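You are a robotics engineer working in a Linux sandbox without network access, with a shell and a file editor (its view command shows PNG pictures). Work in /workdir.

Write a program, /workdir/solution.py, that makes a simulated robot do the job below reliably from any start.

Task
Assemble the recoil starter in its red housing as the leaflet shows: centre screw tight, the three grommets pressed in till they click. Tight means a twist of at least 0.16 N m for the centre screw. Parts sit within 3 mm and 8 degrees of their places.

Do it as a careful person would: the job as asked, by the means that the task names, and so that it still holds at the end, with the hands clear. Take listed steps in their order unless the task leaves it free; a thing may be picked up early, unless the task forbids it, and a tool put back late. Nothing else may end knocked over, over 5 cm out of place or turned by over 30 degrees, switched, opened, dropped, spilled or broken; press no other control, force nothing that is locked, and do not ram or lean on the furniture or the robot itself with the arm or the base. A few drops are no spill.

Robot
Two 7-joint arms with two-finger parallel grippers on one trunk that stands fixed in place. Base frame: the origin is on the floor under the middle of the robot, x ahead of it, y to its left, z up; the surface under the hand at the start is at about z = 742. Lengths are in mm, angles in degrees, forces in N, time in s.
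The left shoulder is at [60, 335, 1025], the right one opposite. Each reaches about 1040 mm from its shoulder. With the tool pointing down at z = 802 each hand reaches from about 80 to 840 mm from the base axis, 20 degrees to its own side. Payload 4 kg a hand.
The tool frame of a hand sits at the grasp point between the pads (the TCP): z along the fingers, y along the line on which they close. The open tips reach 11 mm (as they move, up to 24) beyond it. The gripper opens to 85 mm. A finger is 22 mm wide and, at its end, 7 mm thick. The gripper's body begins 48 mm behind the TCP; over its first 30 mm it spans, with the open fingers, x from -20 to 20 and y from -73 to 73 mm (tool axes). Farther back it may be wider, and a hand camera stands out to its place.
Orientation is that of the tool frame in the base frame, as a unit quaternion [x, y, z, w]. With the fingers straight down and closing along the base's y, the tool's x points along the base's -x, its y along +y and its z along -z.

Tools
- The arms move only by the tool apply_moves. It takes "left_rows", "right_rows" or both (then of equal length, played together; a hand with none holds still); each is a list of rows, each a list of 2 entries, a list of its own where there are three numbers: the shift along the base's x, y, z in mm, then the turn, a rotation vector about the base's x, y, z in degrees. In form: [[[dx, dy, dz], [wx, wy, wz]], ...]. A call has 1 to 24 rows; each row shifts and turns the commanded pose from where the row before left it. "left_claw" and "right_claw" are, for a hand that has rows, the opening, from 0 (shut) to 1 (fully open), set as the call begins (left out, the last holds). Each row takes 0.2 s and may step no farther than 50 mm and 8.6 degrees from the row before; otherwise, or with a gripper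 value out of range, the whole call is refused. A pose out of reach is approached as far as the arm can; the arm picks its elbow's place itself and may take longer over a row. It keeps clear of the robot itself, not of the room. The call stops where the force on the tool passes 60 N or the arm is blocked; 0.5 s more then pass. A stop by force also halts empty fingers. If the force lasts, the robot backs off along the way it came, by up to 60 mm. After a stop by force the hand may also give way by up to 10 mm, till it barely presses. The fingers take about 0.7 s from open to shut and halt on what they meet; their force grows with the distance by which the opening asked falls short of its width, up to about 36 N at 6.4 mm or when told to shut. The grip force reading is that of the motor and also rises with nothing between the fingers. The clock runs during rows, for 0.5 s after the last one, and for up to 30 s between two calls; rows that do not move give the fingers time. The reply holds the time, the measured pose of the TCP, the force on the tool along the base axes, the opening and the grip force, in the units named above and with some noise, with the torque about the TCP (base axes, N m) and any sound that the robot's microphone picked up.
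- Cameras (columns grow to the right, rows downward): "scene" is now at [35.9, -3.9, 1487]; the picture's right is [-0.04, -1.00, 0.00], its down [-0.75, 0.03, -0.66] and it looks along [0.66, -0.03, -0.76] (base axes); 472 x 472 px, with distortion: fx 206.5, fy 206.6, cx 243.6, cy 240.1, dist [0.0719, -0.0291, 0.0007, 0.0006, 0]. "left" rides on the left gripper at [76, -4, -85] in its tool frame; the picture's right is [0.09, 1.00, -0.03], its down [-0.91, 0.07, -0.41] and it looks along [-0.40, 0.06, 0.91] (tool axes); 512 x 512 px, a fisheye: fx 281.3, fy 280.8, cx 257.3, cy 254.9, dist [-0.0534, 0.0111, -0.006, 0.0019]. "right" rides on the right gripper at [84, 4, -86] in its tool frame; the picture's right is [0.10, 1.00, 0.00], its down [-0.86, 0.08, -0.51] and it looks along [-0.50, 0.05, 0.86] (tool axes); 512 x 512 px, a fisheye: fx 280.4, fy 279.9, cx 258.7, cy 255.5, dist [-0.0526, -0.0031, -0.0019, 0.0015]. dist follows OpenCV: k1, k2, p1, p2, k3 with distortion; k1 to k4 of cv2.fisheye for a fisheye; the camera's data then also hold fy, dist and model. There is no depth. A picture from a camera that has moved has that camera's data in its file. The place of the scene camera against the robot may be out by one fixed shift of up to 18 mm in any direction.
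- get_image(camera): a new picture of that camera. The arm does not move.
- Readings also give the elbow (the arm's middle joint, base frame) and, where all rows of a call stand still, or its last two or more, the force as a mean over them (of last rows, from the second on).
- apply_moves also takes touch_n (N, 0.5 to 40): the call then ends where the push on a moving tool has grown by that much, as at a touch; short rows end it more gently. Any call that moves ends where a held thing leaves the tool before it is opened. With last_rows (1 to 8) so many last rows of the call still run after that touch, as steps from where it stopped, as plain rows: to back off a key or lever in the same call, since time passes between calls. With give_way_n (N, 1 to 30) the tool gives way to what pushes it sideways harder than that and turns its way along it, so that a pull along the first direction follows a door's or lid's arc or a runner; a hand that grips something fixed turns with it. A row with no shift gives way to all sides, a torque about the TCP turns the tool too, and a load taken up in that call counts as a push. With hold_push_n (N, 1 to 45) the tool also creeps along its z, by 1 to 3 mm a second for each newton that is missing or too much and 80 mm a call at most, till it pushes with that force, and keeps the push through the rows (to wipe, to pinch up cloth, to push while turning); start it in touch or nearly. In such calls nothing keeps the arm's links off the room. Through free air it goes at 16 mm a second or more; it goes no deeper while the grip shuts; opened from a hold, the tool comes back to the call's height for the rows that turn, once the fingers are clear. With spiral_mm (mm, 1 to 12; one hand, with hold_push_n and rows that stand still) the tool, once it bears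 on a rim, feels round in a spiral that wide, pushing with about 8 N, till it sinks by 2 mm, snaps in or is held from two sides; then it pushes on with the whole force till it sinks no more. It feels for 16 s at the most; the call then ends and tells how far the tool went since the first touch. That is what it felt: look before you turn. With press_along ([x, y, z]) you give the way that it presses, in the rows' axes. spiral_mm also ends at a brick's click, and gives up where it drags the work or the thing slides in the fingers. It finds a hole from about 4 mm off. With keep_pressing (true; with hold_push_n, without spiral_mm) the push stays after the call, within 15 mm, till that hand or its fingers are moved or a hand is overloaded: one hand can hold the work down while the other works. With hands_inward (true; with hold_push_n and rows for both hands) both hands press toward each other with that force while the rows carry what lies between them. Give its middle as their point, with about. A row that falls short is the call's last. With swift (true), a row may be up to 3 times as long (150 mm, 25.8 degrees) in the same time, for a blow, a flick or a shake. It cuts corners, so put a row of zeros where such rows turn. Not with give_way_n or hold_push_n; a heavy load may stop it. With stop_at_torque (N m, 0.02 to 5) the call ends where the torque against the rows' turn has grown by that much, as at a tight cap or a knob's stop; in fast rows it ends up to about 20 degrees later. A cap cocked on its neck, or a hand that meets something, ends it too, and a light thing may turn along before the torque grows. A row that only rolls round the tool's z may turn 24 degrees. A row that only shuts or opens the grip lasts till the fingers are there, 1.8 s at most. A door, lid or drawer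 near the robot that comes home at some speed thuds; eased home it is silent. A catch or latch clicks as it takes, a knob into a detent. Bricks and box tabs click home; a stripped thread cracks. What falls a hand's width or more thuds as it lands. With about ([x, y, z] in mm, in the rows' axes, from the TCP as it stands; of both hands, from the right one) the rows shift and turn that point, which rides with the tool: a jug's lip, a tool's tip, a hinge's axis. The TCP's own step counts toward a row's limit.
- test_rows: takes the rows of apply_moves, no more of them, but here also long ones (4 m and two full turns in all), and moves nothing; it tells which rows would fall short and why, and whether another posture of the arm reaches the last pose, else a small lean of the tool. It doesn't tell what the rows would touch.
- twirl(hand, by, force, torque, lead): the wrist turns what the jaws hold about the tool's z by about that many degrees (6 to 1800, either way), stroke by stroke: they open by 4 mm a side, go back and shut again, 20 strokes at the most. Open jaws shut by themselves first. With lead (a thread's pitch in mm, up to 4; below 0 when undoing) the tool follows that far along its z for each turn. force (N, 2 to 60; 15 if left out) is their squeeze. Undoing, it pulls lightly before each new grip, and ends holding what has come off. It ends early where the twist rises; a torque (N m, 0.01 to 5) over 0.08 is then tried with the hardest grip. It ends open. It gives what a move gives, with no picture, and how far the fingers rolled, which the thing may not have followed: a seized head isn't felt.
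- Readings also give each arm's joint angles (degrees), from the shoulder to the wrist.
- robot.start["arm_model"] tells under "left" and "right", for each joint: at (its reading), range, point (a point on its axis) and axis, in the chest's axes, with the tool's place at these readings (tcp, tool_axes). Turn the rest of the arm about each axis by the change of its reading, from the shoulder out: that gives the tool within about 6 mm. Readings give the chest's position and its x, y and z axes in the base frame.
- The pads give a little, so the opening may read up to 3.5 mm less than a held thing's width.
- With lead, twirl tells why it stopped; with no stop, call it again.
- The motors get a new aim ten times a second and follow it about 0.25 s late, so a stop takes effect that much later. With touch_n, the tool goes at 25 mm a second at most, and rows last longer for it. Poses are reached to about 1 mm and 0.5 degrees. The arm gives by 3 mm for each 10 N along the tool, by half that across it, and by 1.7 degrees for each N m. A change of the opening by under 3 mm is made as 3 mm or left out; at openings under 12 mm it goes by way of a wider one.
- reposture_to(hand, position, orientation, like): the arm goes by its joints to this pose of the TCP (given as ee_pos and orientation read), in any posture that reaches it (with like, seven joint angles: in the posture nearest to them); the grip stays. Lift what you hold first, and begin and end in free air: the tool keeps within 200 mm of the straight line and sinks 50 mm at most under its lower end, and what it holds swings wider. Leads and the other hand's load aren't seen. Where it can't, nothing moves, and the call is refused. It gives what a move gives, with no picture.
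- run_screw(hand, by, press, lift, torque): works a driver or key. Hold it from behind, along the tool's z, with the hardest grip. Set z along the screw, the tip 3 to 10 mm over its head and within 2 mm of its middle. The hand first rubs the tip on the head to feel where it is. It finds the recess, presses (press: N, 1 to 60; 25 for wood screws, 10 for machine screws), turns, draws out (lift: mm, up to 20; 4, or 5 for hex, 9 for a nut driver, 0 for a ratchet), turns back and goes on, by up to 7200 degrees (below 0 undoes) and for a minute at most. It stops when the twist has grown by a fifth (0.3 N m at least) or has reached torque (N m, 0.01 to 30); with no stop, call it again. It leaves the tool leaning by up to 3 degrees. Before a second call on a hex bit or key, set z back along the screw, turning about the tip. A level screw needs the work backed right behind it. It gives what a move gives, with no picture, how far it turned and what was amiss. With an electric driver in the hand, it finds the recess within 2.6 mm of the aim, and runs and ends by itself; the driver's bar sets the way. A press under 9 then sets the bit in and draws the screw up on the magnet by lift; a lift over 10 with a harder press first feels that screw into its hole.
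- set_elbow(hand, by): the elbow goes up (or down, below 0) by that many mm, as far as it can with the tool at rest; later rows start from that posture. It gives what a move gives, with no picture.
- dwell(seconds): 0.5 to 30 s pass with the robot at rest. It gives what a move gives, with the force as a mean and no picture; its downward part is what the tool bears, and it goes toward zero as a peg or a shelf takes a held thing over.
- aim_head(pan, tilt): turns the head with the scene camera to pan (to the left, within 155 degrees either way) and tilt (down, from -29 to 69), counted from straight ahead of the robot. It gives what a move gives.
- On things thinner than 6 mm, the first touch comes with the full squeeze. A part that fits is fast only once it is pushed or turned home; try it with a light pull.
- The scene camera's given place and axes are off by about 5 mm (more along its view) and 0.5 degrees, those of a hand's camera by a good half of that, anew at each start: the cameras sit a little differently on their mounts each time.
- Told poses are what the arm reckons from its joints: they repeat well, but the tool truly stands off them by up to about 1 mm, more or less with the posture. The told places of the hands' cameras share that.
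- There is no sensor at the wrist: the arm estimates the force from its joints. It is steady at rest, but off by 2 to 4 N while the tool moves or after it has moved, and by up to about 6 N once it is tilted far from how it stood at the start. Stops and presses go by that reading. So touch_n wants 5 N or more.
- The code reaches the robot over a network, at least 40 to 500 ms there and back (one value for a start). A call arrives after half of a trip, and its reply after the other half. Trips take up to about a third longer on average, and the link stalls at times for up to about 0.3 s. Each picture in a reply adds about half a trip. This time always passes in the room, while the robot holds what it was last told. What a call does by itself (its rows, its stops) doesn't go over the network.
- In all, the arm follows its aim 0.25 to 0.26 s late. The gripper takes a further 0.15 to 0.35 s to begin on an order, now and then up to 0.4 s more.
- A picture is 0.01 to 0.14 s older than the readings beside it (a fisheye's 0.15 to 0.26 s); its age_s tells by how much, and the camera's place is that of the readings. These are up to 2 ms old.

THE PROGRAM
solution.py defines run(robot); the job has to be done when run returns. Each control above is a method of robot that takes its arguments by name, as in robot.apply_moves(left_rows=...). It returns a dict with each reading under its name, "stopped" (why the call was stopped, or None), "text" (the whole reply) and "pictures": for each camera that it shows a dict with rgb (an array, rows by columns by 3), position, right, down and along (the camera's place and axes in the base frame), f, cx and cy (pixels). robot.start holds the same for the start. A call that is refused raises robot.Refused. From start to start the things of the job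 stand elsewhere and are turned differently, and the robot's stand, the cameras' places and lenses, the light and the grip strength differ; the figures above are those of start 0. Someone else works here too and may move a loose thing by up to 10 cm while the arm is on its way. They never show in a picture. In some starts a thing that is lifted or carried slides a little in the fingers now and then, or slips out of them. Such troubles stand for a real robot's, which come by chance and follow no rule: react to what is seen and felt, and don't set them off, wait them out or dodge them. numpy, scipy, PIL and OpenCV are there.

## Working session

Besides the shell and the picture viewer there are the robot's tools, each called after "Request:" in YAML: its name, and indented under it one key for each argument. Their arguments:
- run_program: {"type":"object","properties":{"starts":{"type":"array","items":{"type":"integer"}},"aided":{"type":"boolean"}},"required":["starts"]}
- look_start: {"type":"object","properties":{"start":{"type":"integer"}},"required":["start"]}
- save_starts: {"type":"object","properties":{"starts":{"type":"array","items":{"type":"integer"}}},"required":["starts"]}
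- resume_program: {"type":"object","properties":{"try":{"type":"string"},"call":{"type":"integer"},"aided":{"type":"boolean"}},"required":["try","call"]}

Start 0 reads:
time: 0.0
left_ee_pos: [442.5, 124.2, 1048.8]
left_orientation: [0.0, 1.0, 0.0, 0.0]
left_contact_force: [0.0, 0.0, 0.0]
left_wrist_torque: [0.0, 0.0, 0.0]
left_width: 85.1
left_grip_force: 0.0
left_joint angles: [2.3, 21.8, -37.7, 83.8, 13.3, 79.0, 139.4]
left_elbow: [212.9, 330.9, 1416.9]
right_ee_pos: [506.2, -195.1, 1010.3]
right_orientation: [0.0, 1.0, 0.0, -0.001]
right_contact_force: [0.0, 0.0, 0.0]
right_wrist_torque: [0.0, 0.0, 0.0]
right_width: 85.1
right_grip_force: 0.0
right_joint angles: [-13.7, 31.6, -50.5, 82.5, 24.4, 77.4, 142.1]
right_elbow: [268.0, -389.1, 1386.0]
chest position: [0.0, -0.0, 1024.9]
chest axes: [[1.0, -0.0002, 0.0], [0.0002, 1.0, 0.0], [0.0, 0.0, 1.0]]
head pan, tilt: [-2.4, 49.0]
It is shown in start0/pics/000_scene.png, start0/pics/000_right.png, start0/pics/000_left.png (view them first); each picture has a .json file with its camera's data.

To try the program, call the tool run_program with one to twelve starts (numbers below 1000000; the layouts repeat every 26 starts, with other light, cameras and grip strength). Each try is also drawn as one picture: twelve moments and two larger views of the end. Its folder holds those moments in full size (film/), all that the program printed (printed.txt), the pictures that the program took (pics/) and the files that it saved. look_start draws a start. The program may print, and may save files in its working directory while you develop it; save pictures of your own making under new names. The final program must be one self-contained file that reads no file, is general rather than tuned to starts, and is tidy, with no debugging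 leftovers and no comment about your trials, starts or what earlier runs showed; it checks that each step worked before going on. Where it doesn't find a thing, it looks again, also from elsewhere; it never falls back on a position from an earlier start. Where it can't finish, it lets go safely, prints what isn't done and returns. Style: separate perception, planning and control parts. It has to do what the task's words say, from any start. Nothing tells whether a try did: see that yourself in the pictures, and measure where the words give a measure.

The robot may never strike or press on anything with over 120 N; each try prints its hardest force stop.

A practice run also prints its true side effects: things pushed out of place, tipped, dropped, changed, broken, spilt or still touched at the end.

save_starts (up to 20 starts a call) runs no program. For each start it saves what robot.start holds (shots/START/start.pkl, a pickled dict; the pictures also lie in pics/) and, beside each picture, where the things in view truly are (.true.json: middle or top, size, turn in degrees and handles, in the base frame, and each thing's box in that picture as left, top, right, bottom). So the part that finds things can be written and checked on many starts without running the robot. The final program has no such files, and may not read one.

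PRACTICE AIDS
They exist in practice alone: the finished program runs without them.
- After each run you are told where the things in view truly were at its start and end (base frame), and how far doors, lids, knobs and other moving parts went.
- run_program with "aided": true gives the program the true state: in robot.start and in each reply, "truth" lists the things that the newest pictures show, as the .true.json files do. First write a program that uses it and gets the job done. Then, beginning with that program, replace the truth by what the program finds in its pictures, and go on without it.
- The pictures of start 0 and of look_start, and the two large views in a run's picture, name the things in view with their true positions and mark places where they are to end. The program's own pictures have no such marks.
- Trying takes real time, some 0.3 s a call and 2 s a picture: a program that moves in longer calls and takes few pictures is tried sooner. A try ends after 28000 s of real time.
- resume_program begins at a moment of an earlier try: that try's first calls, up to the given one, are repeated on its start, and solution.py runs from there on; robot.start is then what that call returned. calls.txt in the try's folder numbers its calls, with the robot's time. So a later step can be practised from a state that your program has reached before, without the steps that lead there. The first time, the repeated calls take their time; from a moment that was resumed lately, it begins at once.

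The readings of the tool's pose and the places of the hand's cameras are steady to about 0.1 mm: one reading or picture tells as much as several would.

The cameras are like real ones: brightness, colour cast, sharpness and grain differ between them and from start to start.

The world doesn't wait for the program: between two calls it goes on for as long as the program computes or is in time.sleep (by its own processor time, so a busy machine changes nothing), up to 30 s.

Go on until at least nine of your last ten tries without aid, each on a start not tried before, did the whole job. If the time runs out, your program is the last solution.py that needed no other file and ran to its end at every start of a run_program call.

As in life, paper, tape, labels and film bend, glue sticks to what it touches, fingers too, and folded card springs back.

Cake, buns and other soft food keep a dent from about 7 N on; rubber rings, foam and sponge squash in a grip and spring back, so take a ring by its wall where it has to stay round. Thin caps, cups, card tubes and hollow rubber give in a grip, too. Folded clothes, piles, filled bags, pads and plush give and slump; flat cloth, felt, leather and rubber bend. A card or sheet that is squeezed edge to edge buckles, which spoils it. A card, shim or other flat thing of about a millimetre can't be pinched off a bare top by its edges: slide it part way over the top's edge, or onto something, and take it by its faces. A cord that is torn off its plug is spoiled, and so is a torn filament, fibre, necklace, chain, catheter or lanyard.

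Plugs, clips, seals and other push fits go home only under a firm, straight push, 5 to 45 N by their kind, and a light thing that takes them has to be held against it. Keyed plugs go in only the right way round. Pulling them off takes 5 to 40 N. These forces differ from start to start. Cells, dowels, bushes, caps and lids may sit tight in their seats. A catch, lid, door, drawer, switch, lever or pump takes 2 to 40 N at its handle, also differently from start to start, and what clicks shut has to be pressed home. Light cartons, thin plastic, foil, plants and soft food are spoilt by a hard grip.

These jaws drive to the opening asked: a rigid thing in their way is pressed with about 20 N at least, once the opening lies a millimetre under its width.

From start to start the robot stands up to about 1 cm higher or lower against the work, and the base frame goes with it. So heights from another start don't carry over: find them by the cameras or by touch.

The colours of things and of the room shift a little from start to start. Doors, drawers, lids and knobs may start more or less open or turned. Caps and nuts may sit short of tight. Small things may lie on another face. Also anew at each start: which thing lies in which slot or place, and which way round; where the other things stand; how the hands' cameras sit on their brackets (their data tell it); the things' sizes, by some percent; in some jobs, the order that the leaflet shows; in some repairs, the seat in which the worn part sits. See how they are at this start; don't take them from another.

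```bash
cd /workdir && ls -laR . | head -50 && cat start0/pics/*.json; nproc; free -g; python3 -c "import cv2,scipy,numpy;print(cv2.__version__,scipy.__version__,numpy.__version__)"; python3 --version; pip list 2>/dev/null
```

```text
.:
total 16
drwxr-xr-x  4 agent agent 4096 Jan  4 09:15 .
drwxr-xr-x 22 root  root  4096 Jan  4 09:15 ..
drwxr-xr-x  2 agent agent 4096 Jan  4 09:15 pics
drwxr-xr-x  3 agent agent 4096 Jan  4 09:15 start0

./pics:
total 8
drwxr-xr-x 2 agent agent 4096 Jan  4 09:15 .
drwxr-xr-x 4 agent agent 4096 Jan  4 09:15 ..

./start0:
total 12
drwxr-xr-x 3 agent agent 4096 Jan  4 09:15 .
drwxr-xr-x 4 agent agent 4096 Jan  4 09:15 ..
drwxr-xr-x 2 agent agent 4096 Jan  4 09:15 pics

./start0/pics:
total 1084
drwxr-xr-x 2 agent agent   4096 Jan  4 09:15 .
drwxr-xr-x 3 agent agent   4096 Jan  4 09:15 ..
-rw-r--r-- 1 agent agent    272 Jan  1  1970 000_left.json
-rw-r--r-- 1 agent agent 346552 Jan  1  1970 000_left.png
-rw-r--r-- 1 agent agent    275 Jan  1  1970 000_right.json
-rw-r--r-- 1 agent agent 385608 Jan  1  1970 000_right.png
-rw-r--r-- 1 agent agent    272 Jan  1  1970 000_scene.json
-rw-r--r-- 1 agent agent 348243 Jan  1  1970 000_scene.png
{"position": [365.6, 120.6, 1133.9], "right": [-0.0926, 0.9953, 0.0292], "down": [0.9112, 0.0729, 0.4054], "along": [0.4013, 0.0642, -0.9137], "f": 281.3, "cx": 257.3, "cy": 254.9, "fy": 280.8, "dist": [-0.0534, 0.0111, -0.006, 0.0019], "model": "fisheye", "age_s": 0.193}{"position": [421.8, -189.6, 1096.7], "right": [-0.0955, 0.9955, 0.0018], "down": [0.8588, 0.0815, 0.5059], "along": [0.5034, 0.0498, -0.8626], "f": 280.4, "cx": 258.7, "cy": 255.5, "fy": 279.9, "dist": [-0.0526, -0.0031, -0.0019, 0.0015], "model": "fisheye", "age_s": 0.223}{"position": [35.9, -3.9, 1487.0], "right": [-0.0426, -0.9991, 0.0],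 "down": [-0.7543, 0.0322, -0.6557], "along": [0.6551, -0.0279, -0.755], "f": 206.5, "cx": 243.6, "cy": 240.1, "fy": 206.6, "dist": [0.0719, -0.0291, 0.0007, 0.0006, 0], "model": "radial", "age_s": 0.092}2
               total        used        free      shared  buff/cache   available
Mem:               3           0           3           0           0           3
Swap:              0           0           0
4.12.0 1.16.1 2.3.5
Python 3.13.15
```

View /workdir/start0/pics/000_scene.png

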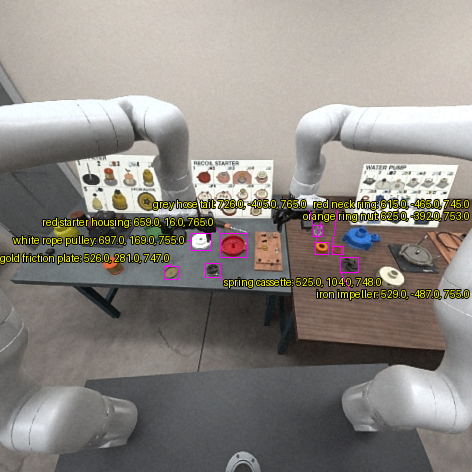

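View /workdir/start0/pics/000_right.png

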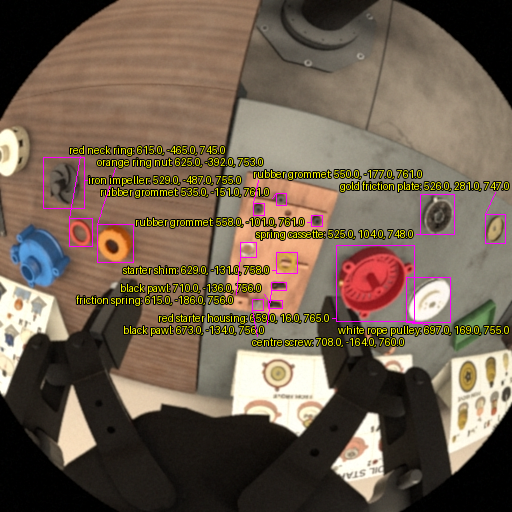

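View /workdir/start0/pics/000_left.png

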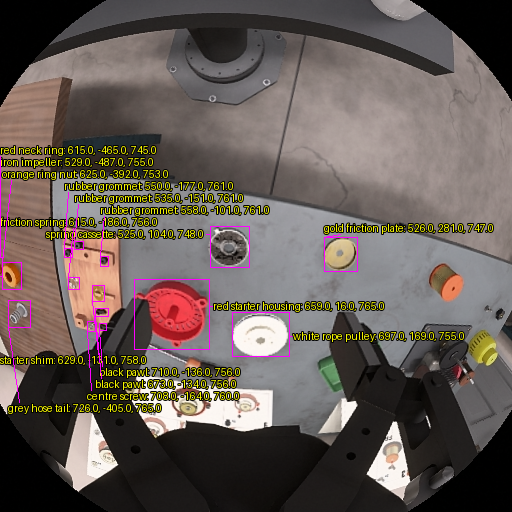

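Request:
save_starts:
  starts: [0,1,2,3,4,5,6,7,8,9,10,11,12]

```text
shots/0: start.pkl, pics/000_scene.true.json, pics/000_right.true.json, pics/000_left.true.json
shots/1: start.pkl, pics/000_scene.true.json, pics/000_right.true.json, pics/000_left.true.json
shots/2: start.pkl, pics/000_scene.true.json, pics/000_right.true.json, pics/000_left.true.json
shots/3: start.pkl, pics/000_scene.true.json, pics/000_right.true.json, pics/000_left.true.json
shots/4: start.pkl, pics/000_scene.true.json, pics/000_right.true.json, pics/000_left.true.json
shots/5: start.pkl, pics/000_scene.true.json, pics/000_right.true.json, pics/000_left.true.json
shots/6: start.pkl, pics/000_scene.true.json, pics/000_right.true.json, pics/000_left.true.json
shots/7: start.pkl, pics/000_scene.true.json, pics/000_right.true.json, pics/000_left.true.json
shots/8: start.pkl, pics/000_scene.true.json, pics/000_right.true.json, pics/000_left.true.json
shots/9: start.pkl, pics/000_scene.true.json, pics/000_right.true.json, pics/000_left.true.json
shots/10: start.pkl, pics/000_scene.true.json, pics/000_right.true.json, pics/000_left.true.json
shots/11: start.pkl, pics/000_scene.true.json, pics/000_right.true.json, pics/000_left.true.json
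shots/12: start.pkl, pics/000_scene.true.json, pics/000_right.true.json, pics/000_left.true.json
```

Request:
look_start:
  start: 1

```text
time: 0.0
left_ee_pos: [502.0, 208.0, 1049.2]
left_orientation: [0.001, 1.0, 0.0, 0.001]
left_contact_force: [0.0, 0.0, 0.0]
left_wrist_torque: [0.0, 0.0, 0.0]
left_width: 85.1
left_grip_force: 0.1
left_joint angles: [-11.9, 26.6, -43.7, 79.0, 18.3, 81.4, 148.7]
left_elbow: [239.0, 375.2, 1403.0]
right_ee_pos: [509.6, -186.7, 987.0]
right_orientation: [-0.001, 1.0, 0.0, -0.001]
right_contact_force: [0.0, 0.0, 0.0]
right_wrist_torque: [0.0, 0.0, 0.0]
right_width: 85.1
right_grip_force: 0.0
right_joint angles: [-11.5, 32.9, -48.2, 84.2, 24.8, 74.1, 141.1]
right_elbow: [279.1, -381.9, 1381.0]
chest position: [-0.0, 0.0, 1024.7]
chest axes: [[1.0, 0.0001, 0.0], [-0.0001, 1.0, 0.0], [0.0, 0.0, 1.0]]
head pan, tilt: [11.3, 47.2]
pictures: runs/002_start1/pics/000_scene.png, runs/002_start1/pics/000_right.png, runs/002_start1/pics/000_left.png
```

```bash
cd /workdir && ls -R shots/0 runs; for c in scene left right; do cat shots/0/pics/000_$c.true.json; echo; done; python3 -c "
import pickle
d=pickle.load(open('shots/0/start.pkl','rb'))
for k,v in d.items():
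    if k=='pictures':
        for c,p in v.items(): print(c,{a:(b if a!='rgb' else b.shape) for a,b in p.items()})
    else: print(k,repr(v))
"
```

```text
runs:
002_start1

runs/002_start1:
pics

runs/002_start1/pics:
000_left.json
000_left.png
000_right.json
000_right.png
000_scene.json
000_scene.png

shots/0:
pics
start.pkl

shots/0/pics:
000_left.json
000_left.png
000_left.true.json
000_right.json
000_right.png
000_right.true.json
000_scene.json
000_scene.png
000_scene.true.json
{"time_s": 0.0, "things": [{"name": "red starter housing", "centre": [659.0, 16.0, 765.0], "size": [125.0, 127.0, 47.0], "yaw": -87.0, "tilt": 0, "foot_top_z": [742.0, 789.0], "box": [220, 233, 247, 257]}, {"name": "spring cassette", "centre": [525.0, 104.0, 748.0], "size": [59.0, 65.0, 11.0], "yaw": -54.0, "tilt": 0, "foot_top_z": [742.0, 753.0], "box": [205, 263, 220, 277]}, {"name": "starter shim", "centre": [629.0, -131.0, 758.0], "size": [31.0, 31.0, 2.0], "yaw": -102.0, "tilt": 21, "foot_top_z": [751.0, 765.0]}, {"name": "white rope pulley", "centre": [697.0, 169.0, 755.0], "size": [98.0, 98.0, 26.0], "yaw": -102.0, "tilt": 0, "foot_top_z": [742.0, 769.0], "box": [191, 233, 211, 250]}, {"name": "black pawl", "centre": [710.0, -136.0, 756.0], "size": [11.0, 24.0, 8.0], "yaw": -3.0, "tilt": 0, "foot_top_z": [752.0, 760.0]}, {"name": "black pawl", "centre": [673.0, -134.0, 756.0], "size": [11.0, 24.0, 8.0], "yaw": 10.0, "tilt": 0, "foot_top_z": [752.0, 760.0]}, {"name": "friction spring", "centre": [615.0, -186.0, 756.0], "size": [22.0, 22.0, 8.0], "yaw": -74.0, "tilt": 0, "foot_top_z": [752.0, 760.0]}, {"name": "gold friction plate", "centre": [526.0, 281.0, 747.0], "size": [55.0, 55.0, 9.0], "yaw": -88.0, "tilt": 0, "foot_top_z": [742.0, 751.0], "box": [164, 266, 178, 279]}, {"name": "centre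 screw", "centre": [708.0, -164.0, 760.0], "size": [17.0, 17.0, 16.0], "yaw": -84.0, "tilt": 0, "foot_top_z": [752.0, 769.0]}, {"name": "rubber grommet", "centre": [558.0, -101.0, 761.0], "size": [13.0, 13.0, 16.0], "yaw": -96.0, "tilt": 0, "foot_top_z": [753.0, 770.0]}, {"name": "rubber grommet", "centre": [535.0, -151.0, 761.0], "size": [13.0, 13.0, 16.0], "yaw": -94.0, "tilt": 7, "foot_top_z": [752.0, 770.0]}, {"name": "rubber grommet", "centre": [550.0, -177.0, 761.0], "size": [13.0, 13.0, 16.0], "yaw": -96.0, "tilt": 0, "foot_top_z": [753.0, 770.0]}, {"name": "orange ring nut", "centre": [625.0, -392.0, 753.0], "size": [53.0, 53.0, 22.0], "yaw": -39.0, "tilt": 0, "foot_top_z": [742.0, 764.0], "box": [315, 242, 328, 254]}, {"name": "iron impeller", "centre": [529.0, -487.0, 755.0], "size": [69.0, 69.0, 26.0], "yaw": -116.0, "tilt": 0, "foot_top_z": [742.0, 769.0], "box": [340, 257, 358, 272]}, {"name": "red neck ring", "centre": [615.0, -465.0, 745.0], "corners": [[594.0, -459.0, 742.0], [610.0, -486.0, 742.0], [636.0, -467.0, 742.0], [615.0, -444.0, 742.0]], "top_z": 748.0, "box": [332, 246, 343, 254]}, {"name": "grey hose tail", "centre": [726.0, -405.0, 765.0], "size": [40.0, 40.0, 45.0], "yaw": -90.0, "tilt": 0, "foot_top_z": [742.0, 787.0], "box": [313, 225, 322, 236]}]}
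{"time_s": 0.0, "things": [{"name": "red starter housing", "centre": [659.0, 16.0, 765.0], "size": [125.0, 127.0, 47.0], "yaw": -87.0, "tilt": 0, "foot_top_z": [742.0, 789.0], "box": [134, 279, 209, 349]}, {"name": "spring cassette", "centre": [525.0, 104.0, 748.0], "size": [59.0, 65.0, 11.0], "yaw": -54.0, "tilt": 0, "foot_top_z": [742.0, 753.0], "box": [210, 226, 249, 267]}, {"name": "starter shim", "centre": [629.0, -131.0, 758.0], "size": [31.0, 31.0, 2.0], "yaw": -102.0, "tilt": 21, "foot_top_z": [751.0, 765.0], "box": [92, 285, 104, 301]}, {"name": "white rope pulley", "centre": [697.0, 169.0, 755.0], "size": [98.0, 98.0, 26.0], "yaw": -102.0, "tilt": 0, "foot_top_z": [742.0, 769.0], "box": [232, 312, 289, 356]}, {"name": "black pawl", "centre": [710.0, -136.0, 756.0], "size": [11.0, 24.0, 8.0], "yaw": -3.0, "tilt": 0, "foot_top_z": [752.0, 760.0], "box": [99, 323, 106, 330]}, {"name": "black pawl", "centre": [673.0, -134.0, 756.0], "size": [11.0, 24.0, 8.0], "yaw": 10.0, "tilt": 0, "foot_top_z": [752.0, 760.0], "box": [95, 308, 108, 316]}, {"name": "friction spring", "centre": [615.0, -186.0, 756.0], "size": [22.0, 22.0, 8.0], "yaw": -74.0, "tilt": 0, "foot_top_z": [752.0, 760.0], "box": [68, 277, 79, 289]}, {"name": "gold friction plate", "centre": [526.0, 281.0, 747.0], "size": [55.0, 55.0, 9.0], "yaw": -88.0, "tilt": 0, "foot_top_z": [742.0, 751.0], "box": [324, 237, 357, 271]}, {"name": "centre screw", "centre": [708.0, -164.0, 760.0], "size": [17.0, 17.0, 16.0], "yaw": -84.0, "tilt": 0, "foot_top_z": [752.0, 769.0], "box": [87, 321, 95, 331]}, {"name": "rubber grommet", "centre": [558.0, -101.0, 761.0], "size": [13.0, 13.0, 16.0], "yaw": -96.0, "tilt": 0, "foot_top_z": [753.0, 770.0], "box": [100, 256, 108, 266]}, {"name": "rubber grommet", "centre": [535.0,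 -151.0, 761.0], "size": [13.0, 13.0, 16.0], "yaw": -94.0, "tilt": 7, "foot_top_z": [752.0, 770.0], "box": [74, 241, 83, 249]}, {"name": "rubber grommet", "centre": [550.0, -177.0, 761.0], "size": [13.0, 13.0, 16.0], "yaw": -96.0, "tilt": 0, "foot_top_z": [753.0, 770.0], "box": [64, 248, 72, 257]}, {"name": "orange ring nut", "centre": [625.0, -392.0, 753.0], "size": [53.0, 53.0, 22.0], "yaw": -39.0, "tilt": 0, "foot_top_z": [742.0, 764.0], "box": [2, 262, 21, 289]}, {"name": "iron impeller", "centre": [529.0, -487.0, 755.0], "size": [69.0, 69.0, 26.0], "yaw": -116.0, "tilt": 0, "foot_top_z": [742.0, 769.0], "box": [-26, 216, -7, 247]}, {"name": "red neck ring", "centre": [615.0, -465.0, 745.0], "corners": [[594.0, -459.0, 742.0], [610.0, -486.0, 742.0], [636.0, -467.0, 742.0], [615.0, -444.0, 742.0]], "top_z": 748.0, "box": [-10, 257, 2, 276]}, {"name": "grey hose tail", "centre": [726.0, -405.0, 765.0], "size": [40.0, 40.0, 45.0], "yaw": -90.0, "tilt": 0, "foot_top_z": [742.0, 787.0], "box": [8, 300, 30, 327]}]}
{"time_s": 0.0, "things": [{"name": "red starter housing", "centre": [659.0, 16.0, 765.0], "size": [125.0, 127.0, 47.0], "yaw": -87.0, "tilt": 0, "foot_top_z": [742.0, 789.0], "box": [336, 245, 414, 321]}, {"name": "spring cassette", "centre": [525.0, 104.0, 748.0], "size": [59.0, 65.0, 11.0], "yaw": -54.0, "tilt": 0, "foot_top_z": [742.0, 753.0], "box": [420, 194, 454, 234]}, {"name": "starter shim", "centre": [629.0, -131.0, 758.0], "size": [31.0, 31.0, 2.0], "yaw": -102.0, "tilt": 21, "foot_top_z": [751.0, 765.0], "box": [276, 252, 297, 273]}, {"name": "white rope pulley", "centre": [697.0, 169.0, 755.0], "size": [98.0, 98.0, 26.0], "yaw": -102.0, "tilt": 0, "foot_top_z": [742.0, 769.0], "box": [406, 277, 450, 322]}, {"name": "black pawl", "centre": [710.0,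 -136.0, 756.0], "size": [11.0, 24.0, 8.0], "yaw": -3.0, "tilt": 0, "foot_top_z": [752.0, 760.0], "box": [268, 300, 282, 308]}, {"name": "black pawl", "centre": [673.0, -134.0, 756.0], "size": [11.0, 24.0, 8.0], "yaw": 10.0, "tilt": 0, "foot_top_z": [752.0, 760.0], "box": [271, 282, 286, 290]}, {"name": "friction spring", "centre": [615.0, -186.0, 756.0], "size": [22.0, 22.0, 8.0], "yaw": -74.0, "tilt": 0, "foot_top_z": [752.0, 760.0], "box": [240, 242, 256, 257]}, {"name": "gold friction plate", "centre": [526.0, 281.0, 747.0], "size": [55.0, 55.0, 9.0], "yaw": -88.0, "tilt": 0, "foot_top_z": [742.0, 751.0], "box": [485, 214, 505, 243]}, {"name": "centre screw", "centre": [708.0, -164.0, 760.0], "size": [17.0, 17.0, 16.0], "yaw": -84.0, "tilt": 0, "foot_top_z": [752.0, 769.0], "box": [252, 299, 263, 310]}, {"name": "rubber grommet", "centre": [558.0, -101.0, 761.0], "size": [13.0, 13.0, 16.0], "yaw": -96.0, "tilt": 0, "foot_top_z": [753.0, 770.0], "box": [311, 215, 322, 226]}, {"name": "rubber grommet", "centre": [535.0, -151.0, 761.0], "size": [13.0, 13.0, 16.0], "yaw": -94.0, "tilt": 7, "foot_top_z": [752.0, 770.0], "box": [276, 193, 286, 205]}, {"name": "rubber grommet", "centre": [550.0, -177.0, 761.0], "size": [13.0, 13.0, 16.0], "yaw": -96.0, "tilt": 0, "foot_top_z": [753.0, 770.0], "box": [253, 203, 264, 215]}, {"name": "orange ring nut", "centre": [625.0, -392.0, 753.0], "size": [53.0, 53.0, 22.0], "yaw": -39.0, "tilt": 0, "foot_top_z": [742.0, 764.0], "box": [97, 224, 133, 262]}, {"name": "iron impeller", "centre": [529.0, -487.0, 755.0], "size": [69.0, 69.0, 26.0], "yaw": -116.0, "tilt": 0, "foot_top_z": [742.0, 769.0], "box": [43, 157, 84, 208]}, {"name": "red neck ring", "centre": [615.0, -465.0, 745.0], "corners": [[594.0, -459.0, 742.0], [610.0, -486.0, 742.0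], [636.0, -467.0, 742.0], [615.0, -444.0, 742.0]], "top_z": 748.0, "box": [69, 218, 92, 246]}, {"name": "grey hose tail", "centre": [726.0, -405.0, 765.0], "size": [40.0, 40.0, 45.0], "yaw": -90.0, "tilt": 0, "foot_top_z": [742.0, 787.0]}]}
stopped None
text 'time: 0.0\nleft_ee_pos: [442.5, 124.2, 1048.8]\nleft_orientation: [0.0, 1.0, 0.0, 0.0]\nleft_contact_force: [0.0, 0.0, 0.0]\nleft_wrist_torque: [0.0, 0.0, 0.0]\nleft_width: 85.1\nleft_grip_force: 0.0\nleft_joint angles: [2.3, 21.8, -37.7, 83.8, 13.3, 79.0, 139.4]\nleft_elbow: [212.9, 330.9, 1416.9]\nright_ee_pos: [506.2, -195.1, 1010.3]\nright_orientation: [0.0, 1.0, 0.0, -0.001]\nright_contact_force: [0.0, 0.0, 0.0]\nright_wrist_torque: [0.0, 0.0, 0.0]\nright_width: 85.1\nright_grip_force: 0.0\nright_joint angles: [-13.7, 31.6, -50.5, 82.5, 24.4, 77.4, 142.1]\nright_elbow: [268.0, -389.1, 1386.0]\nchest position: [0.0, -0.0, 1024.9]\nchest axes: [[1.0, -0.0002, 0.0], [0.0002, 1.0, 0.0], [0.0, 0.0, 1.0]]\nhead pan, tilt: [-2.4, 49.0]'
time 0.0
left_ee_pos [442.5, 124.2, 1048.8]
left_orientation [0.0, 1.0, 0.0, 0.0]
left_contact_force [0.0, 0.0, 0.0]
left_wrist_torque [0.0, 0.0, 0.0]
left_width 85.1
left_grip_force 0.0
left_joint angles [2.3, 21.8, -37.7, 83.8, 13.3, 79.0, 139.4]
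left_elbow [212.9, 330.9, 1416.9]
right_ee_pos [506.2, -195.1, 1010.3]
right_orientation [0.0, 1.0, 0.0, -0.001]
right_contact_force [0.0, 0.0, 0.0]
right_wrist_torque [0.0, 0.0, 0.0]
right_width 85.1
right_grip_force 0.0
right_joint angles [-13.7, 31.6, -50.5, 82.5, 24.4, 77.4, 142.1]
right_elbow [268.0, -389.1, 1386.0]
chest position [0.0, -0.0, 1024.9]
chest axes [[1.0, -0.0002, 0.0], [0.0002, 1.0, 0.0], [0.0, 0.0, 1.0]]
head pan, tilt [-2.4, 49.0]
scene {'position': array([  35.9,   -3.9, 1487. ]), 'right': array([-0.0426, -0.9991,  0.    ]), 'down': array([-0.7543,  0.0322, -0.6557]), 'along': array([ 0.6551, -0.0279, -0.755 ]), 'f': 206.5, 'cx': 243.6, 'cy': 240.1, 'fy': 206.6, 'dist': array([ 0.0719, -0.0291,  0.0007,  0.0006,  0.    ]), 'model': 'radial', 'age_s': 0.092, 'rgb': (472, 472, 3)}
right {'position': array([ 421.8, -189.6, 1096.7]), 'right': array([-0.0955,  0.9955,  0.0018]), 'down': array([0.8588, 0.0815, 0.5059]), 'along': array([ 0.5034,  0.0498, -0.8626]), 'f': 280.4, 'cx': 258.7, 'cy': 255.5, 'fy': 279.9, 'dist': array([-0.0526, -0.0031, -0.0019,  0.0015]), 'model': 'fisheye', 'age_s': 0.223, 'rgb': (512, 512, 3)}
left {'position': array([ 365.6,  120.6, 1133.9]), 'right': array([-0.0926,  0.9953,  0.0292]), 'down': array([0.9112, 0.0729, 0.4054]), 'along': array([ 0.4013,  0.0642, -0.9137]), 'f': 281.3, 'cx': 257.3, 'cy': 254.9, 'fy': 280.8, 'dist': array([-0.0534,  0.0111, -0.006 ,  0.0019]), 'model': 'fisheye', 'age_s': 0.193, 'rgb': (512, 512, 3)}
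arm_model {'left': {'at': [2.31, 21.76, -37.74, 83.82, 13.33, 78.96, 139.4], 'range': [[-175.0, 175.0], [-126.0, 126.0], [-175.0, 175.0], [2.0, 145.0], [-175.0, 175.0], [-117.0, 117.0], [-175.0, 175.0]], 'point': [[60.0, 330.0, -128.4], [60.2, 335.4, 0.0], [138.4, 338.6, 195.4], [212.5, 330.6, 392.2], [364.0, 192.5, 353.7], [442.8, 124.7, 333.5], [442.6, 124.5, 166.0]], 'axis': [[0.0, 0.0, -1.0], [0.0402, 0.9992, 0.0], [0.3705, -0.0149, 0.9287], [0.5998, 0.7673, -0.2269], [0.745, -0.639, -0.1915], [0.6509, 0.7591, -0.0007], [-0.0005, -0.0005, -1.0]], 'slides': [False, False, False, False, False, False, False], 'tcp': [442.5, 124.4, 24.0], 'tool_axes': [[-1.0, 0.0002, 0.0005], [0.0002, 1.0, -0.0005], [-0.0005, -0.0005, -1.0]]}, 'right': {'at': [-13.73, 31.57, -50.54, 82.48, 24.4, 77.42, 142.15], 'range': [[-175.0, 175.0], [-126.0, 126.0], [-175.0, 175.0], [2.0, 145.0], [-175.0, 175.0], [-117.0, 117.0], [-175.0, 175.0]], 'point': [[60.0, -330.0, -128.4], [58.7, -335.2, 0.0], [164.2, -367.6, 179.2], [268.1, -388.8, 361.1], [425.4, -258.8, 318.1], [506.9, -195.1, 295.0], [506.5, -194.9, 127.5]], 'axis': [[0.0, 0.0, 1.0], [0.2374, 0.9714, 0.0], [-0.5086, 0.1243, -0.852], [-0.4881, 0.7736, 0.4042], [-0.7698, -0.5998, 0.2184], [-0.6144, 0.789, 0.0011], [0.0012, -0.0005, 1.0]], 'slides': [False, False, False, False, False, False, False], 'tcp': [506.4, -194.9, -14.5], 'tool_axes': [[-1.0, -0.001, 0.0012], [-0.001, 1.0, 0.0005], [-0.0012, 0.0005, -1.0]]}}
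```

View /workdir/runs/002_start1/pics/000_scene.png

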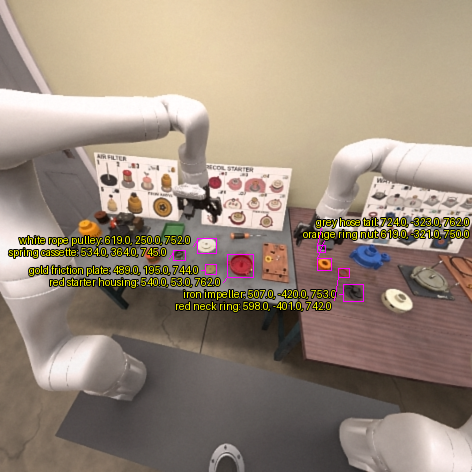

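View /workdir/runs/002_start1/pics/000_left.png

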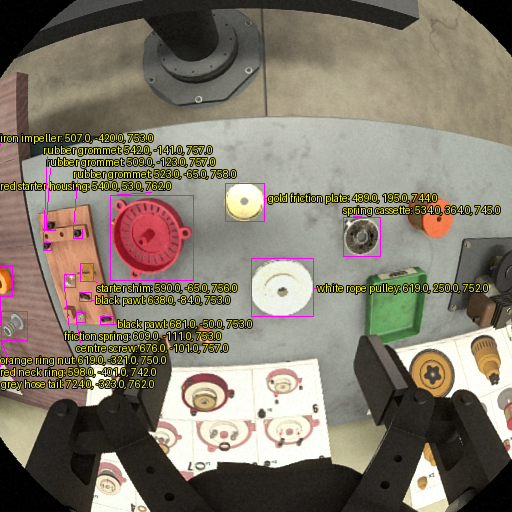

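```bash
cd /workdir && mkdir -p dev && cat > dev/truth.py <<'E'
import json,sys,glob
def truth(s):
    T={}
    for c in ['scene','left','right']:
        for t in json.load(open(f'/workdir/shots/{s}/pics/000_{c}.true.json'))['things']:
            T[(t['name'],tuple(t['centre']))]=t
    return list(T.values())
if __name__=='__main__':
    for s in sys.argv[1:]:
        print('---',s)
        for t in truth(s):
            print('  ',t['name'],t['centre'],t.get('size'),t.get('yaw'),t.get('tilt'),t.get('foot_top_z'))
E
python3 dev/truth.py 1 2 3 4; python3 -c "
import pickle,cv2,numpy as np
ims=[]
for s in range(12):
    d=pickle.load(open(f'shots/{s}/start.pkl','rb'))
    ims.append(d['pictures']['scene']['rgb'][110:350])
im=np.vstack([np.hstack(ims[i*3:i*3+3]) for i in range(4)])
cv2.imwrite('pics/all_scene.png',im[:,:,::-1])
"
```

```text
--- 1
   red starter housing [540.0, 53.0, 762.0] [119.0, 121.0, 45.0] -114.0 0 [739.0, 784.0]
   spring cassette [534.0, 364.0, 745.0] [56.0, 62.0, 11.0] -40.0 0 [739.0, 750.0]
   starter shim [590.0, -65.0, 756.0] [29.0, 29.0, 2.0] -86.0 26 [749.0, 763.0]
   white rope pulley [619.0, 250.0, 752.0] [93.0, 93.0, 25.0] -99.0 0 [739.0, 765.0]
   black pawl [681.0, -50.0, 753.0] [10.0, 23.0, 7.0] 9.0 0 [749.0, 756.0]
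   black pawl [638.0, -84.0, 753.0] [10.0, 23.0, 7.0] -15.0 0 [749.0, 756.0]
   friction spring [609.0, -111.0, 753.0] [21.0, 21.0, 8.0] -121.0 0 [749.0, 757.0]
   gold friction plate [489.0, 195.0, 744.0] [52.0, 52.0, 9.0] -75.0 0 [739.0, 748.0]
   centre screw [676.0, -101.0, 757.0] [16.0, 16.0, 16.0] -84.0 0 [749.0, 765.0]
   rubber grommet [523.0, -65.0, 758.0] [13.0, 13.0, 16.0] -87.0 0 [750.0, 765.0]
   rubber grommet [509.0, -123.0, 757.0] [13.0, 13.0, 16.0] -107.0 0 [749.0, 765.0]
   rubber grommet [542.0, -141.0, 757.0] [13.0, 13.0, 16.0] -82.0 3 [749.0, 766.0]
   orange ring nut [619.0, -321.0, 750.0] [53.0, 53.0, 22.0] -37.0 0 [739.0, 761.0]
   iron impeller [507.0, -420.0, 753.0] [69.0, 69.0, 27.0] -41.0 0 [739.0, 766.0]
   red neck ring [598.0, -401.0, 742.0] None None None None
   grey hose tail [724.0, -323.0, 762.0] [40.0, 40.0, 45.0] -121.0 0 [739.0, 785.0]
--- 2
   red starter housing [578.0, -19.0, 760.0] [119.0, 121.0, 45.0] -71.0 0 [738.0, 782.0]
   spring cassette [466.0, 165.0, 743.0] [56.0, 62.0, 11.0] -63.0 0 [738.0, 748.0]
   starter shim [598.0, -140.0, 756.0] [29.0, 29.0, 2.0] -94.0 0 [755.0, 757.0]
   white rope pulley [645.0, 183.0, 750.0] [93.0, 93.0, 25.0] -89.0 0 [738.0, 763.0]
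   black pawl [663.0, -120.0, 751.0] [10.0, 23.0, 7.0] 7.0 0 [747.0, 755.0]
   black pawl [634.0, -118.0, 751.0] [10.0, 23.0, 7.0] -4.0 0 [747.0, 755.0]
   friction spring [578.0, -185.0, 751.0] [21.0, 21.0, 8.0] -103.0 0 [747.0, 755.0]
   gold friction plate [474.0, 255.0, 742.0] [52.0, 52.0, 9.0] -79.0 0 [738.0, 747.0]
   centre screw [640.0, -213.0, 755.0] [16.0, 16.0, 15.0] -77.0 0 [747.0, 763.0]
   rubber grommet [526.0, -118.0, 756.0] [13.0, 13.0, 15.0] -94.0 0 [748.0, 764.0]
   rubber grommet [503.0, -138.0, 755.0] [13.0, 13.0, 15.0] -100.0 0 [747.0, 763.0]
   rubber grommet [494.0, -198.0, 755.0] [13.0, 13.0, 15.0] -76.0 0 [747.0, 763.0]
   orange ring nut [531.0, -347.0, 748.0] [50.0, 50.0, 20.0] -38.0 0 [738.0, 758.0]
   red neck ring [568.0, -478.0, 741.0] None None None None
   iron impeller [478.0, -498.0, 750.0] [65.0, 65.0, 25.0] -72.0 0 [738.0, 763.0]
   grey hose tail [678.0, -474.0, 759.0] [38.0, 38.0, 43.0] -140.0 0 [738.0, 781.0]
--- 3
   red starter housing [676.0, 37.0, 770.0] [115.0, 116.0, 43.0] -96.0 0 [749.0, 792.0]
   spring cassette [599.0, 157.0, 754.0] [54.0, 60.0, 10.0] -105.0 0 [749.0, 759.0]
   starter shim [687.0, -84.0, 766.0] [28.0, 28.0, 1.0] -94.0 29 [758.0, 773.0]
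   white rope pulley [763.0, 136.0, 761.0] [89.0, 89.0, 24.0] -92.0 0 [749.0, 773.0]
   black pawl [752.0, -87.0, 762.0] [10.0, 22.0, 7.0] -11.0 0 [758.0, 765.0]
   black pawl [726.0, -91.0, 762.0] [10.0, 22.0, 7.0] -1.0 0 [758.0, 765.0]
   friction spring [682.0, -130.0, 762.0] [20.0, 20.0, 7.0] -99.0 0 [758.0, 765.0]
   gold friction plate [767.0, 328.0, 753.0] [50.0, 50.0, 8.0] -85.0 0 [749.0, 757.0]
   centre screw [766.0, -123.0, 766.0] [16.0, 16.0, 15.0] -84.0 0 [758.0, 773.0]
   rubber grommet [608.0, -58.0, 766.0] [12.0, 12.0, 15.0] -103.0 7 [758.0, 774.0]
   rubber grommet [620.0, -100.0, 766.0] [12.0, 12.0, 15.0] -96.0 0 [759.0, 774.0]
   rubber grommet [616.0, -135.0, 766.0] [12.0, 12.0, 15.0] -96.0 0 [759.0, 774.0]
   orange ring nut [625.0, -310.0, 760.0] [54.0, 54.0, 22.0] -73.0 0 [749.0, 771.0]
   iron impeller [523.0, -438.0, 762.0] [69.0, 69.0, 27.0] -130.0 0 [749.0, 776.0]
   red neck ring [731.0, -434.0, 752.0] None None None None
   grey hose tail [800.0, -371.0, 772.0] [41.0, 41.0, 46.0] -115.0 0 [749.0, 794.0]
--- 4
   red starter housing [586.0, 28.0, 766.0] [126.0, 128.0, 47.0] -100.0 0 [742.0, 790.0]
   spring cassette [462.0, 313.0, 748.0] [60.0, 66.0, 11.0] -28.0 0 [742.0, 754.0]
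   starter shim [617.0, -71.0, 762.0] [31.0, 31.0, 2.0] -92.0 0 [761.0, 763.0]
   white rope pulley [653.0, 227.0, 756.0] [99.0, 99.0, 27.0] -86.0 0 [742.0, 769.0]
   black pawl [640.0, -104.0, 757.0] [11.0, 24.0, 8.0] -17.0 0 [753.0, 760.0]
   black pawl [677.0, -105.0, 757.0] [11.0, 24.0, 8.0] 18.0 0 [753.0, 760.0]
   friction spring [607.0, -133.0, 757.0] [22.0, 22.0, 8.0] -59.0 0 [753.0, 761.0]
   gold friction plate [499.0, 168.0, 747.0] [55.0, 55.0, 9.0] -81.0 0 [742.0, 752.0]
   centre screw [701.0, -125.0, 765.0] [17.0, 17.0, 16.0] -78.0 5 [756.0, 774.0]
   rubber grommet [513.0, -62.0, 761.0] [13.0, 13.0, 16.0] -97.0 0 [753.0, 769.0]
   rubber grommet [519.0, -106.0, 761.0] [13.0, 13.0, 16.0] -103.0 0 [753.0, 769.0]
   rubber grommet [529.0, -165.0, 762.0] [13.0, 13.0, 16.0] -77.0 4 [753.0, 770.0]
   orange ring nut [567.0, -335.0, 753.0] [52.0, 52.0, 21.0] -49.0 0 [742.0, 764.0]
   cross screwdriver [746.0, 125.0, 758.0] [210.0, 35.0, 32.0] -101.0 0 [742.0, 774.0]
   scrap tray [695.0, 460.0, 757.0] [102.0, 132.0, 29.0] -89.0 0 [742.0, 771.0]
   new filter [512.0, 580.0, 770.0] [57.0, 57.0, 54.0] -69.0 0 [742.0, 797.0]
```

View /workdir/pics/all_scene.png

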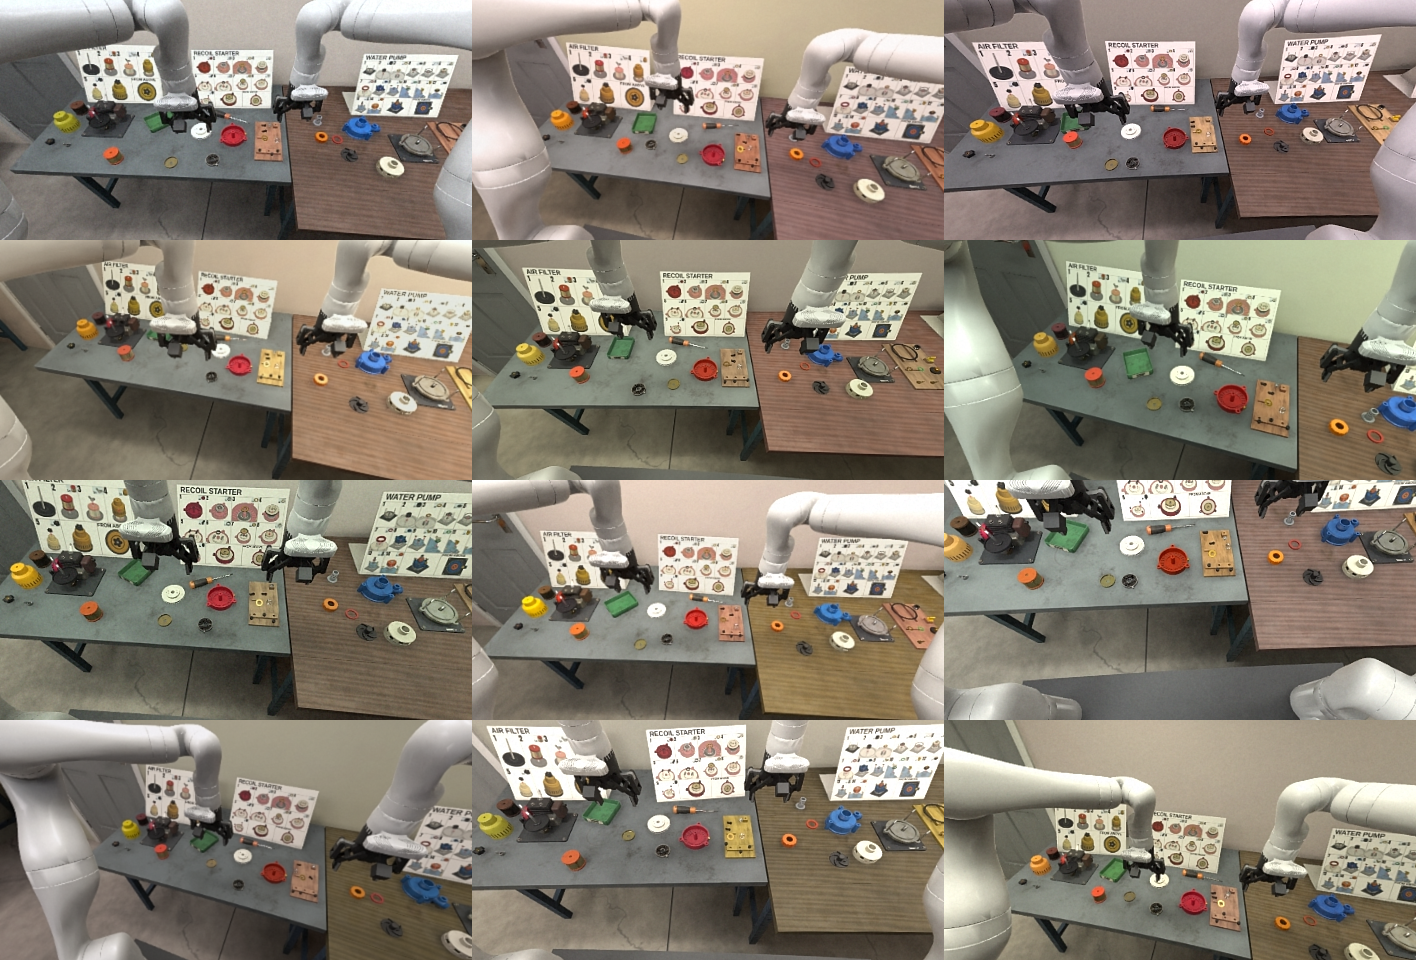

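```bash
cd /workdir && cat > dev/base.py <<'E'
import numpy as np, pickle, json
from scipy.spatial.transform import Rotation as Rot
DOWN=Rot.from_quat([0,1,0,0])
def yawed(a,pitch=0):
    return Rot.from_euler('z',a,degrees=True)*Rot.from_euler('y',-pitch,degrees=True)*DOWN
class B:
    def __init__(s,robot):
        s.r=robot; s.last=robot.start; s.n=0
    def pos(s,h): return np.array(s.last[h+'_ee_pos'],float)
    def rot(s,h): return Rot.from_quat(s.last[h+'_orientation'])
    def go(s,h,p,R=None,step=40,**kw):
        d=np.array(p,float)-s.pos(h)
        w=np.zeros(3) if R is None else (R*s.rot(h).inv()).as_rotvec(degrees=True)
        n=max(1,int(np.ceil(np.linalg.norm(d)/step)),int(np.ceil(np.linalg.norm(w)/8)))
        rows=[[list(d/n),list(w/n)]]*n
        for i in range(0,n,24):
            s.last=s.r.apply_moves(**{h+'_rows':rows[i:i+24]},**kw)
            if s.last['stopped']: print('STOP',s.last['stopped']);break
        return s.last
    def snap(s,cam,name):
        r=s.r.get_image(camera=cam)
        out=dict(r); out['last']={k:v for k,v in s.last.items() if k!='pictures'}
        pickle.dump(out,open(f'{name}.pkl','wb'))
        return r
E
cat dev/base.py > solution.py; cat >> solution.py <<'E'
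def run(robot):
    b=B(robot)
    print([m for m in dir(robot) if not m.startswith('_')])
    print(robot.start.keys())
    T={t['name']:t for t in robot.start['truth']} if isinstance(robot.start['truth'],list) else None
    print(robot.start['truth'])
    h=np.array(T['red starter housing']['centre'])
    r=b.go('right',[450,-300,1050])
    print(r['text'], r['pictures'].keys())
    b.go('left',[700,30,1010],yawed(0,45))
    r=b.snap('left','leaf0'); print(r.keys(), r['text'])
    k=1
    for z in (1020,930):
      for y in (130,30,-70):
        b.go('left',[790,y,z],yawed(0,45))
        b.snap('left',f'leaf{k}');k+=1
    b.go('left',[700,30,1010],yawed(0,0))
    for n in ['red starter housing','spring cassette','white rope pulley','gold friction plate']:
        c=np.array(T[n]['centre'])
        b.go('left',[c[0]+50,c[1],860],yawed(0,0))
        b.go('left',[c[0]+50,c[1],825],yawed(0,0))
        b.snap('left',n.split()[-1])
    b.go('left',[450,300,1000])
    for i,n in enumerate(['rubber grommet','starter shim','centre screw']):
        c=np.array(T[n]['centre'])
        b.go('right',[c[0]+50,-145,860],yawed(0,0))
        b.go('right',[c[0]+50,-145,805],yawed(0,0))
        b.snap('right',n.split()[-1])
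E
```

```text
(no output)
```

Request:
run_program:
  starts: [0]
  aided: true

```text
start 0: the program ran to its end; ended at 56 s after 38 calls; force stops 0; side effects: none; picture: runs/003_start0/film.png
truly, at the start (base frame, mm): red starter housing middle [659.0, 16.0, 765.0], turned -87.0 degrees; spring cassette middle [525.0, 104.0, 748.0], turned -54.0 degrees; starter shim middle [629.0, -131.0, 758.0], turned -102.0 degrees; white rope pulley middle [697.0, 169.0, 755.0], turned -102.0 degrees; black pawl middle [710.0, -136.0, 756.0], turned -3.0 degrees; black pawl middle [673.0, -134.0, 756.0], turned 10.0 degrees; friction spring middle [615.0, -186.0, 756.0], turned -74.0 degrees; gold friction plate middle [526.0, 281.0, 747.0], turned -88.0 degrees; centre screw middle [708.0, -164.0, 760.0], turned -84.0 degrees; rubber grommet middle [558.0, -101.0, 761.0], turned -96.0 degrees; rubber grommet middle [535.0, -151.0, 761.0], turned -94.0 degrees; rubber grommet middle [550.0, -177.0, 761.0], turned -96.0 degrees; orange ring nut middle [625.0, -392.0, 753.0], turned -39.0 degrees; iron impeller middle [529.0, -487.0, 755.0], turned -116.0 degrees; red neck ring middle [615.0, -465.0, 745.0]; grey hose tail middle [726.0, -405.0, 765.0], turned -90.0 degrees
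truly, at the end (base frame, mm): red starter housing middle [659.0, 16.0, 765.0], turned -87.0 degrees; spring cassette middle [525.0, 104.0, 748.0], turned -54.0 degrees; starter shim middle [629.0, -131.0, 758.0], turned -102.0 degrees; white rope pulley middle [697.0, 169.0, 755.0], turned -102.0 degrees; black pawl middle [710.0, -136.0, 756.0], turned -3.0 degrees; black pawl middle [673.0, -134.0, 756.0], turned 10.0 degrees; friction spring middle [615.0, -186.0, 756.0], turned -74.0 degrees; gold friction plate middle [526.0, 281.0, 747.0], turned -88.0 degrees; centre screw middle [708.0, -164.0, 760.0], turned -84.0 degrees; cross screwdriver middle [777.0, 30.0, 758.0], turned -113.0 degrees; recoil starter leaflet middle [945.0, 8.0, 869.0], turned -93.0 degrees; grey hose tail middle [726.0, -405.0, 765.0], turned -90.0 degrees; orange ring nut middle [625.0, -392.0, 753.0], turned -39.0 degrees; new filter middle [558.0, 516.0, 768.0], turned -61.0 degrees; scrap tray middle [772.0, 374.0, 756.0], turned -146.0 degrees
 pawl', 'centre': [673.0, -134.0, 756.0], 'size': [11.0, 24.0, 8.0], 'yaw': 10.0, 'tilt': 0, 'foot_top_z': [752.0, 760.0]}, {'name': 'friction spring', 'centre': [615.0, -186.0, 756.0], 'size': [22.0, 22.0, 8.0], 'yaw': -74.0, 'tilt': 0, 'foot_top_z': [752.0, 760.0]}, {'name': 'gold friction plate', 'centre': [526.0, 281.0, 747.0], 'size': [55.0, 55.0, 9.0], 'yaw': -88.0, 'tilt': 0, 'foot_top_z': [742.0, 751.0]}, {'name': 'centre screw', 'centre': [708.0, -164.0, 760.0], 'size': [17.0, 17.0, 16.0], 'yaw': -84.0, 'tilt': 0, 'foot_top_z': [752.0, 769.0]}, {'name': 'rubber grommet', 'centre': [558.0, -101.0, 761.0], 'size': [13.0, 13.0, 16.0], 'yaw': -96.0, 'tilt': 0, 'foot_top_z': [753.0, 770.0]}, {'name': 'rubber grommet', 'centre': [535.0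, -151.0, 761.0], 'size': [13.0, 13.0, 16.0], 'yaw': -94.0, 'tilt': 7, 'foot_top_z': [752.0, 770.0]}, {'name': 'rubber grommet', 'centre': [550.0, -177.0, 761.0], 'size': [13.0, 13.0, 16.0], 'yaw': -96.0, 'tilt': 0, 'foot_top_z': [753.0, 770.0]}, {'name': 'orange ring nut', 'centre': [625.0, -392.0, 753.0], 'size': [53.0, 53.0, 22.0], 'yaw': -39.0, 'tilt': 0, 'foot_top_z': [742.0, 764.0]}, {'name': 'iron impeller', 'centre': [529.0, -487.0, 755.0], 'size': [69.0, 69.0, 26.0], 'yaw': -116.0, 'tilt': 0, 'foot_top_z': [742.0, 769.0]}, {'name': 'red neck ring', 'centre': [615.0, -465.0, 745.0], 'corners': [[594.0, -459.0, 742.0], [610.0, -486.0, 742.0], [636.0, -467.0, 742.0], [615.0, -444.0, 742.0]], 'top_z': 748.0}, {'name': 'grey hose tail', 'centre': [726.0, -405.0, 765.0], 'size': [40.0, 40.0, 45.0], 'yaw': -90.0, 'tilt': 0, 'foot_top_z': [742.0, 787.0]}]
time: 1.7
left_ee_pos: [442.5, 124.1, 1048.7]
left_orientation: [0.0, 1.0, 0.0, 0.0]
left_contact_force: [0.2, -0.7, 0.9]
left_wrist_torque: [0.21, 0.03, -0.07]
left_width: 85.1
left_grip_force: 0.0
left_joint angles: [2.3, 21.8, -37.7, 83.8, 13.3, 79.0, 139.4]
left_elbow: [212.9, 330.9, 1416.9]
right_ee_pos: [450.0, -300.0, 1050.4]
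right_orientation: [-0.001, 1.0, 0.001, 0.0]
right_contact_force: [-0.1, -1.2, -1.0]
right_wrist_torque: [0.2, 0.17, -0.09]
right_width: 85.1
right_grip_force: 0.0
right_joint angles: [-36.3, 19.6, -55.6, 91.0, 16.4, 78.1, 158.9]
right_elbow: [164.9, -416.8, 1423.1]
right joints allow a turn about the tool's z of: [350.0, -60.0]
chest position: [0.0, -0.0, 1024.9]
chest axes: [[1.0, -0.0001, 0.0], [0.0001, 1.0, 0.0], [0.0, 0.0, 1.0]]
head pan, tilt: [-2.4, 49.0] dict_keys([])
dict_keys(['stopped', 'text', 'taken', 'truth', 'pictures']) taken
```

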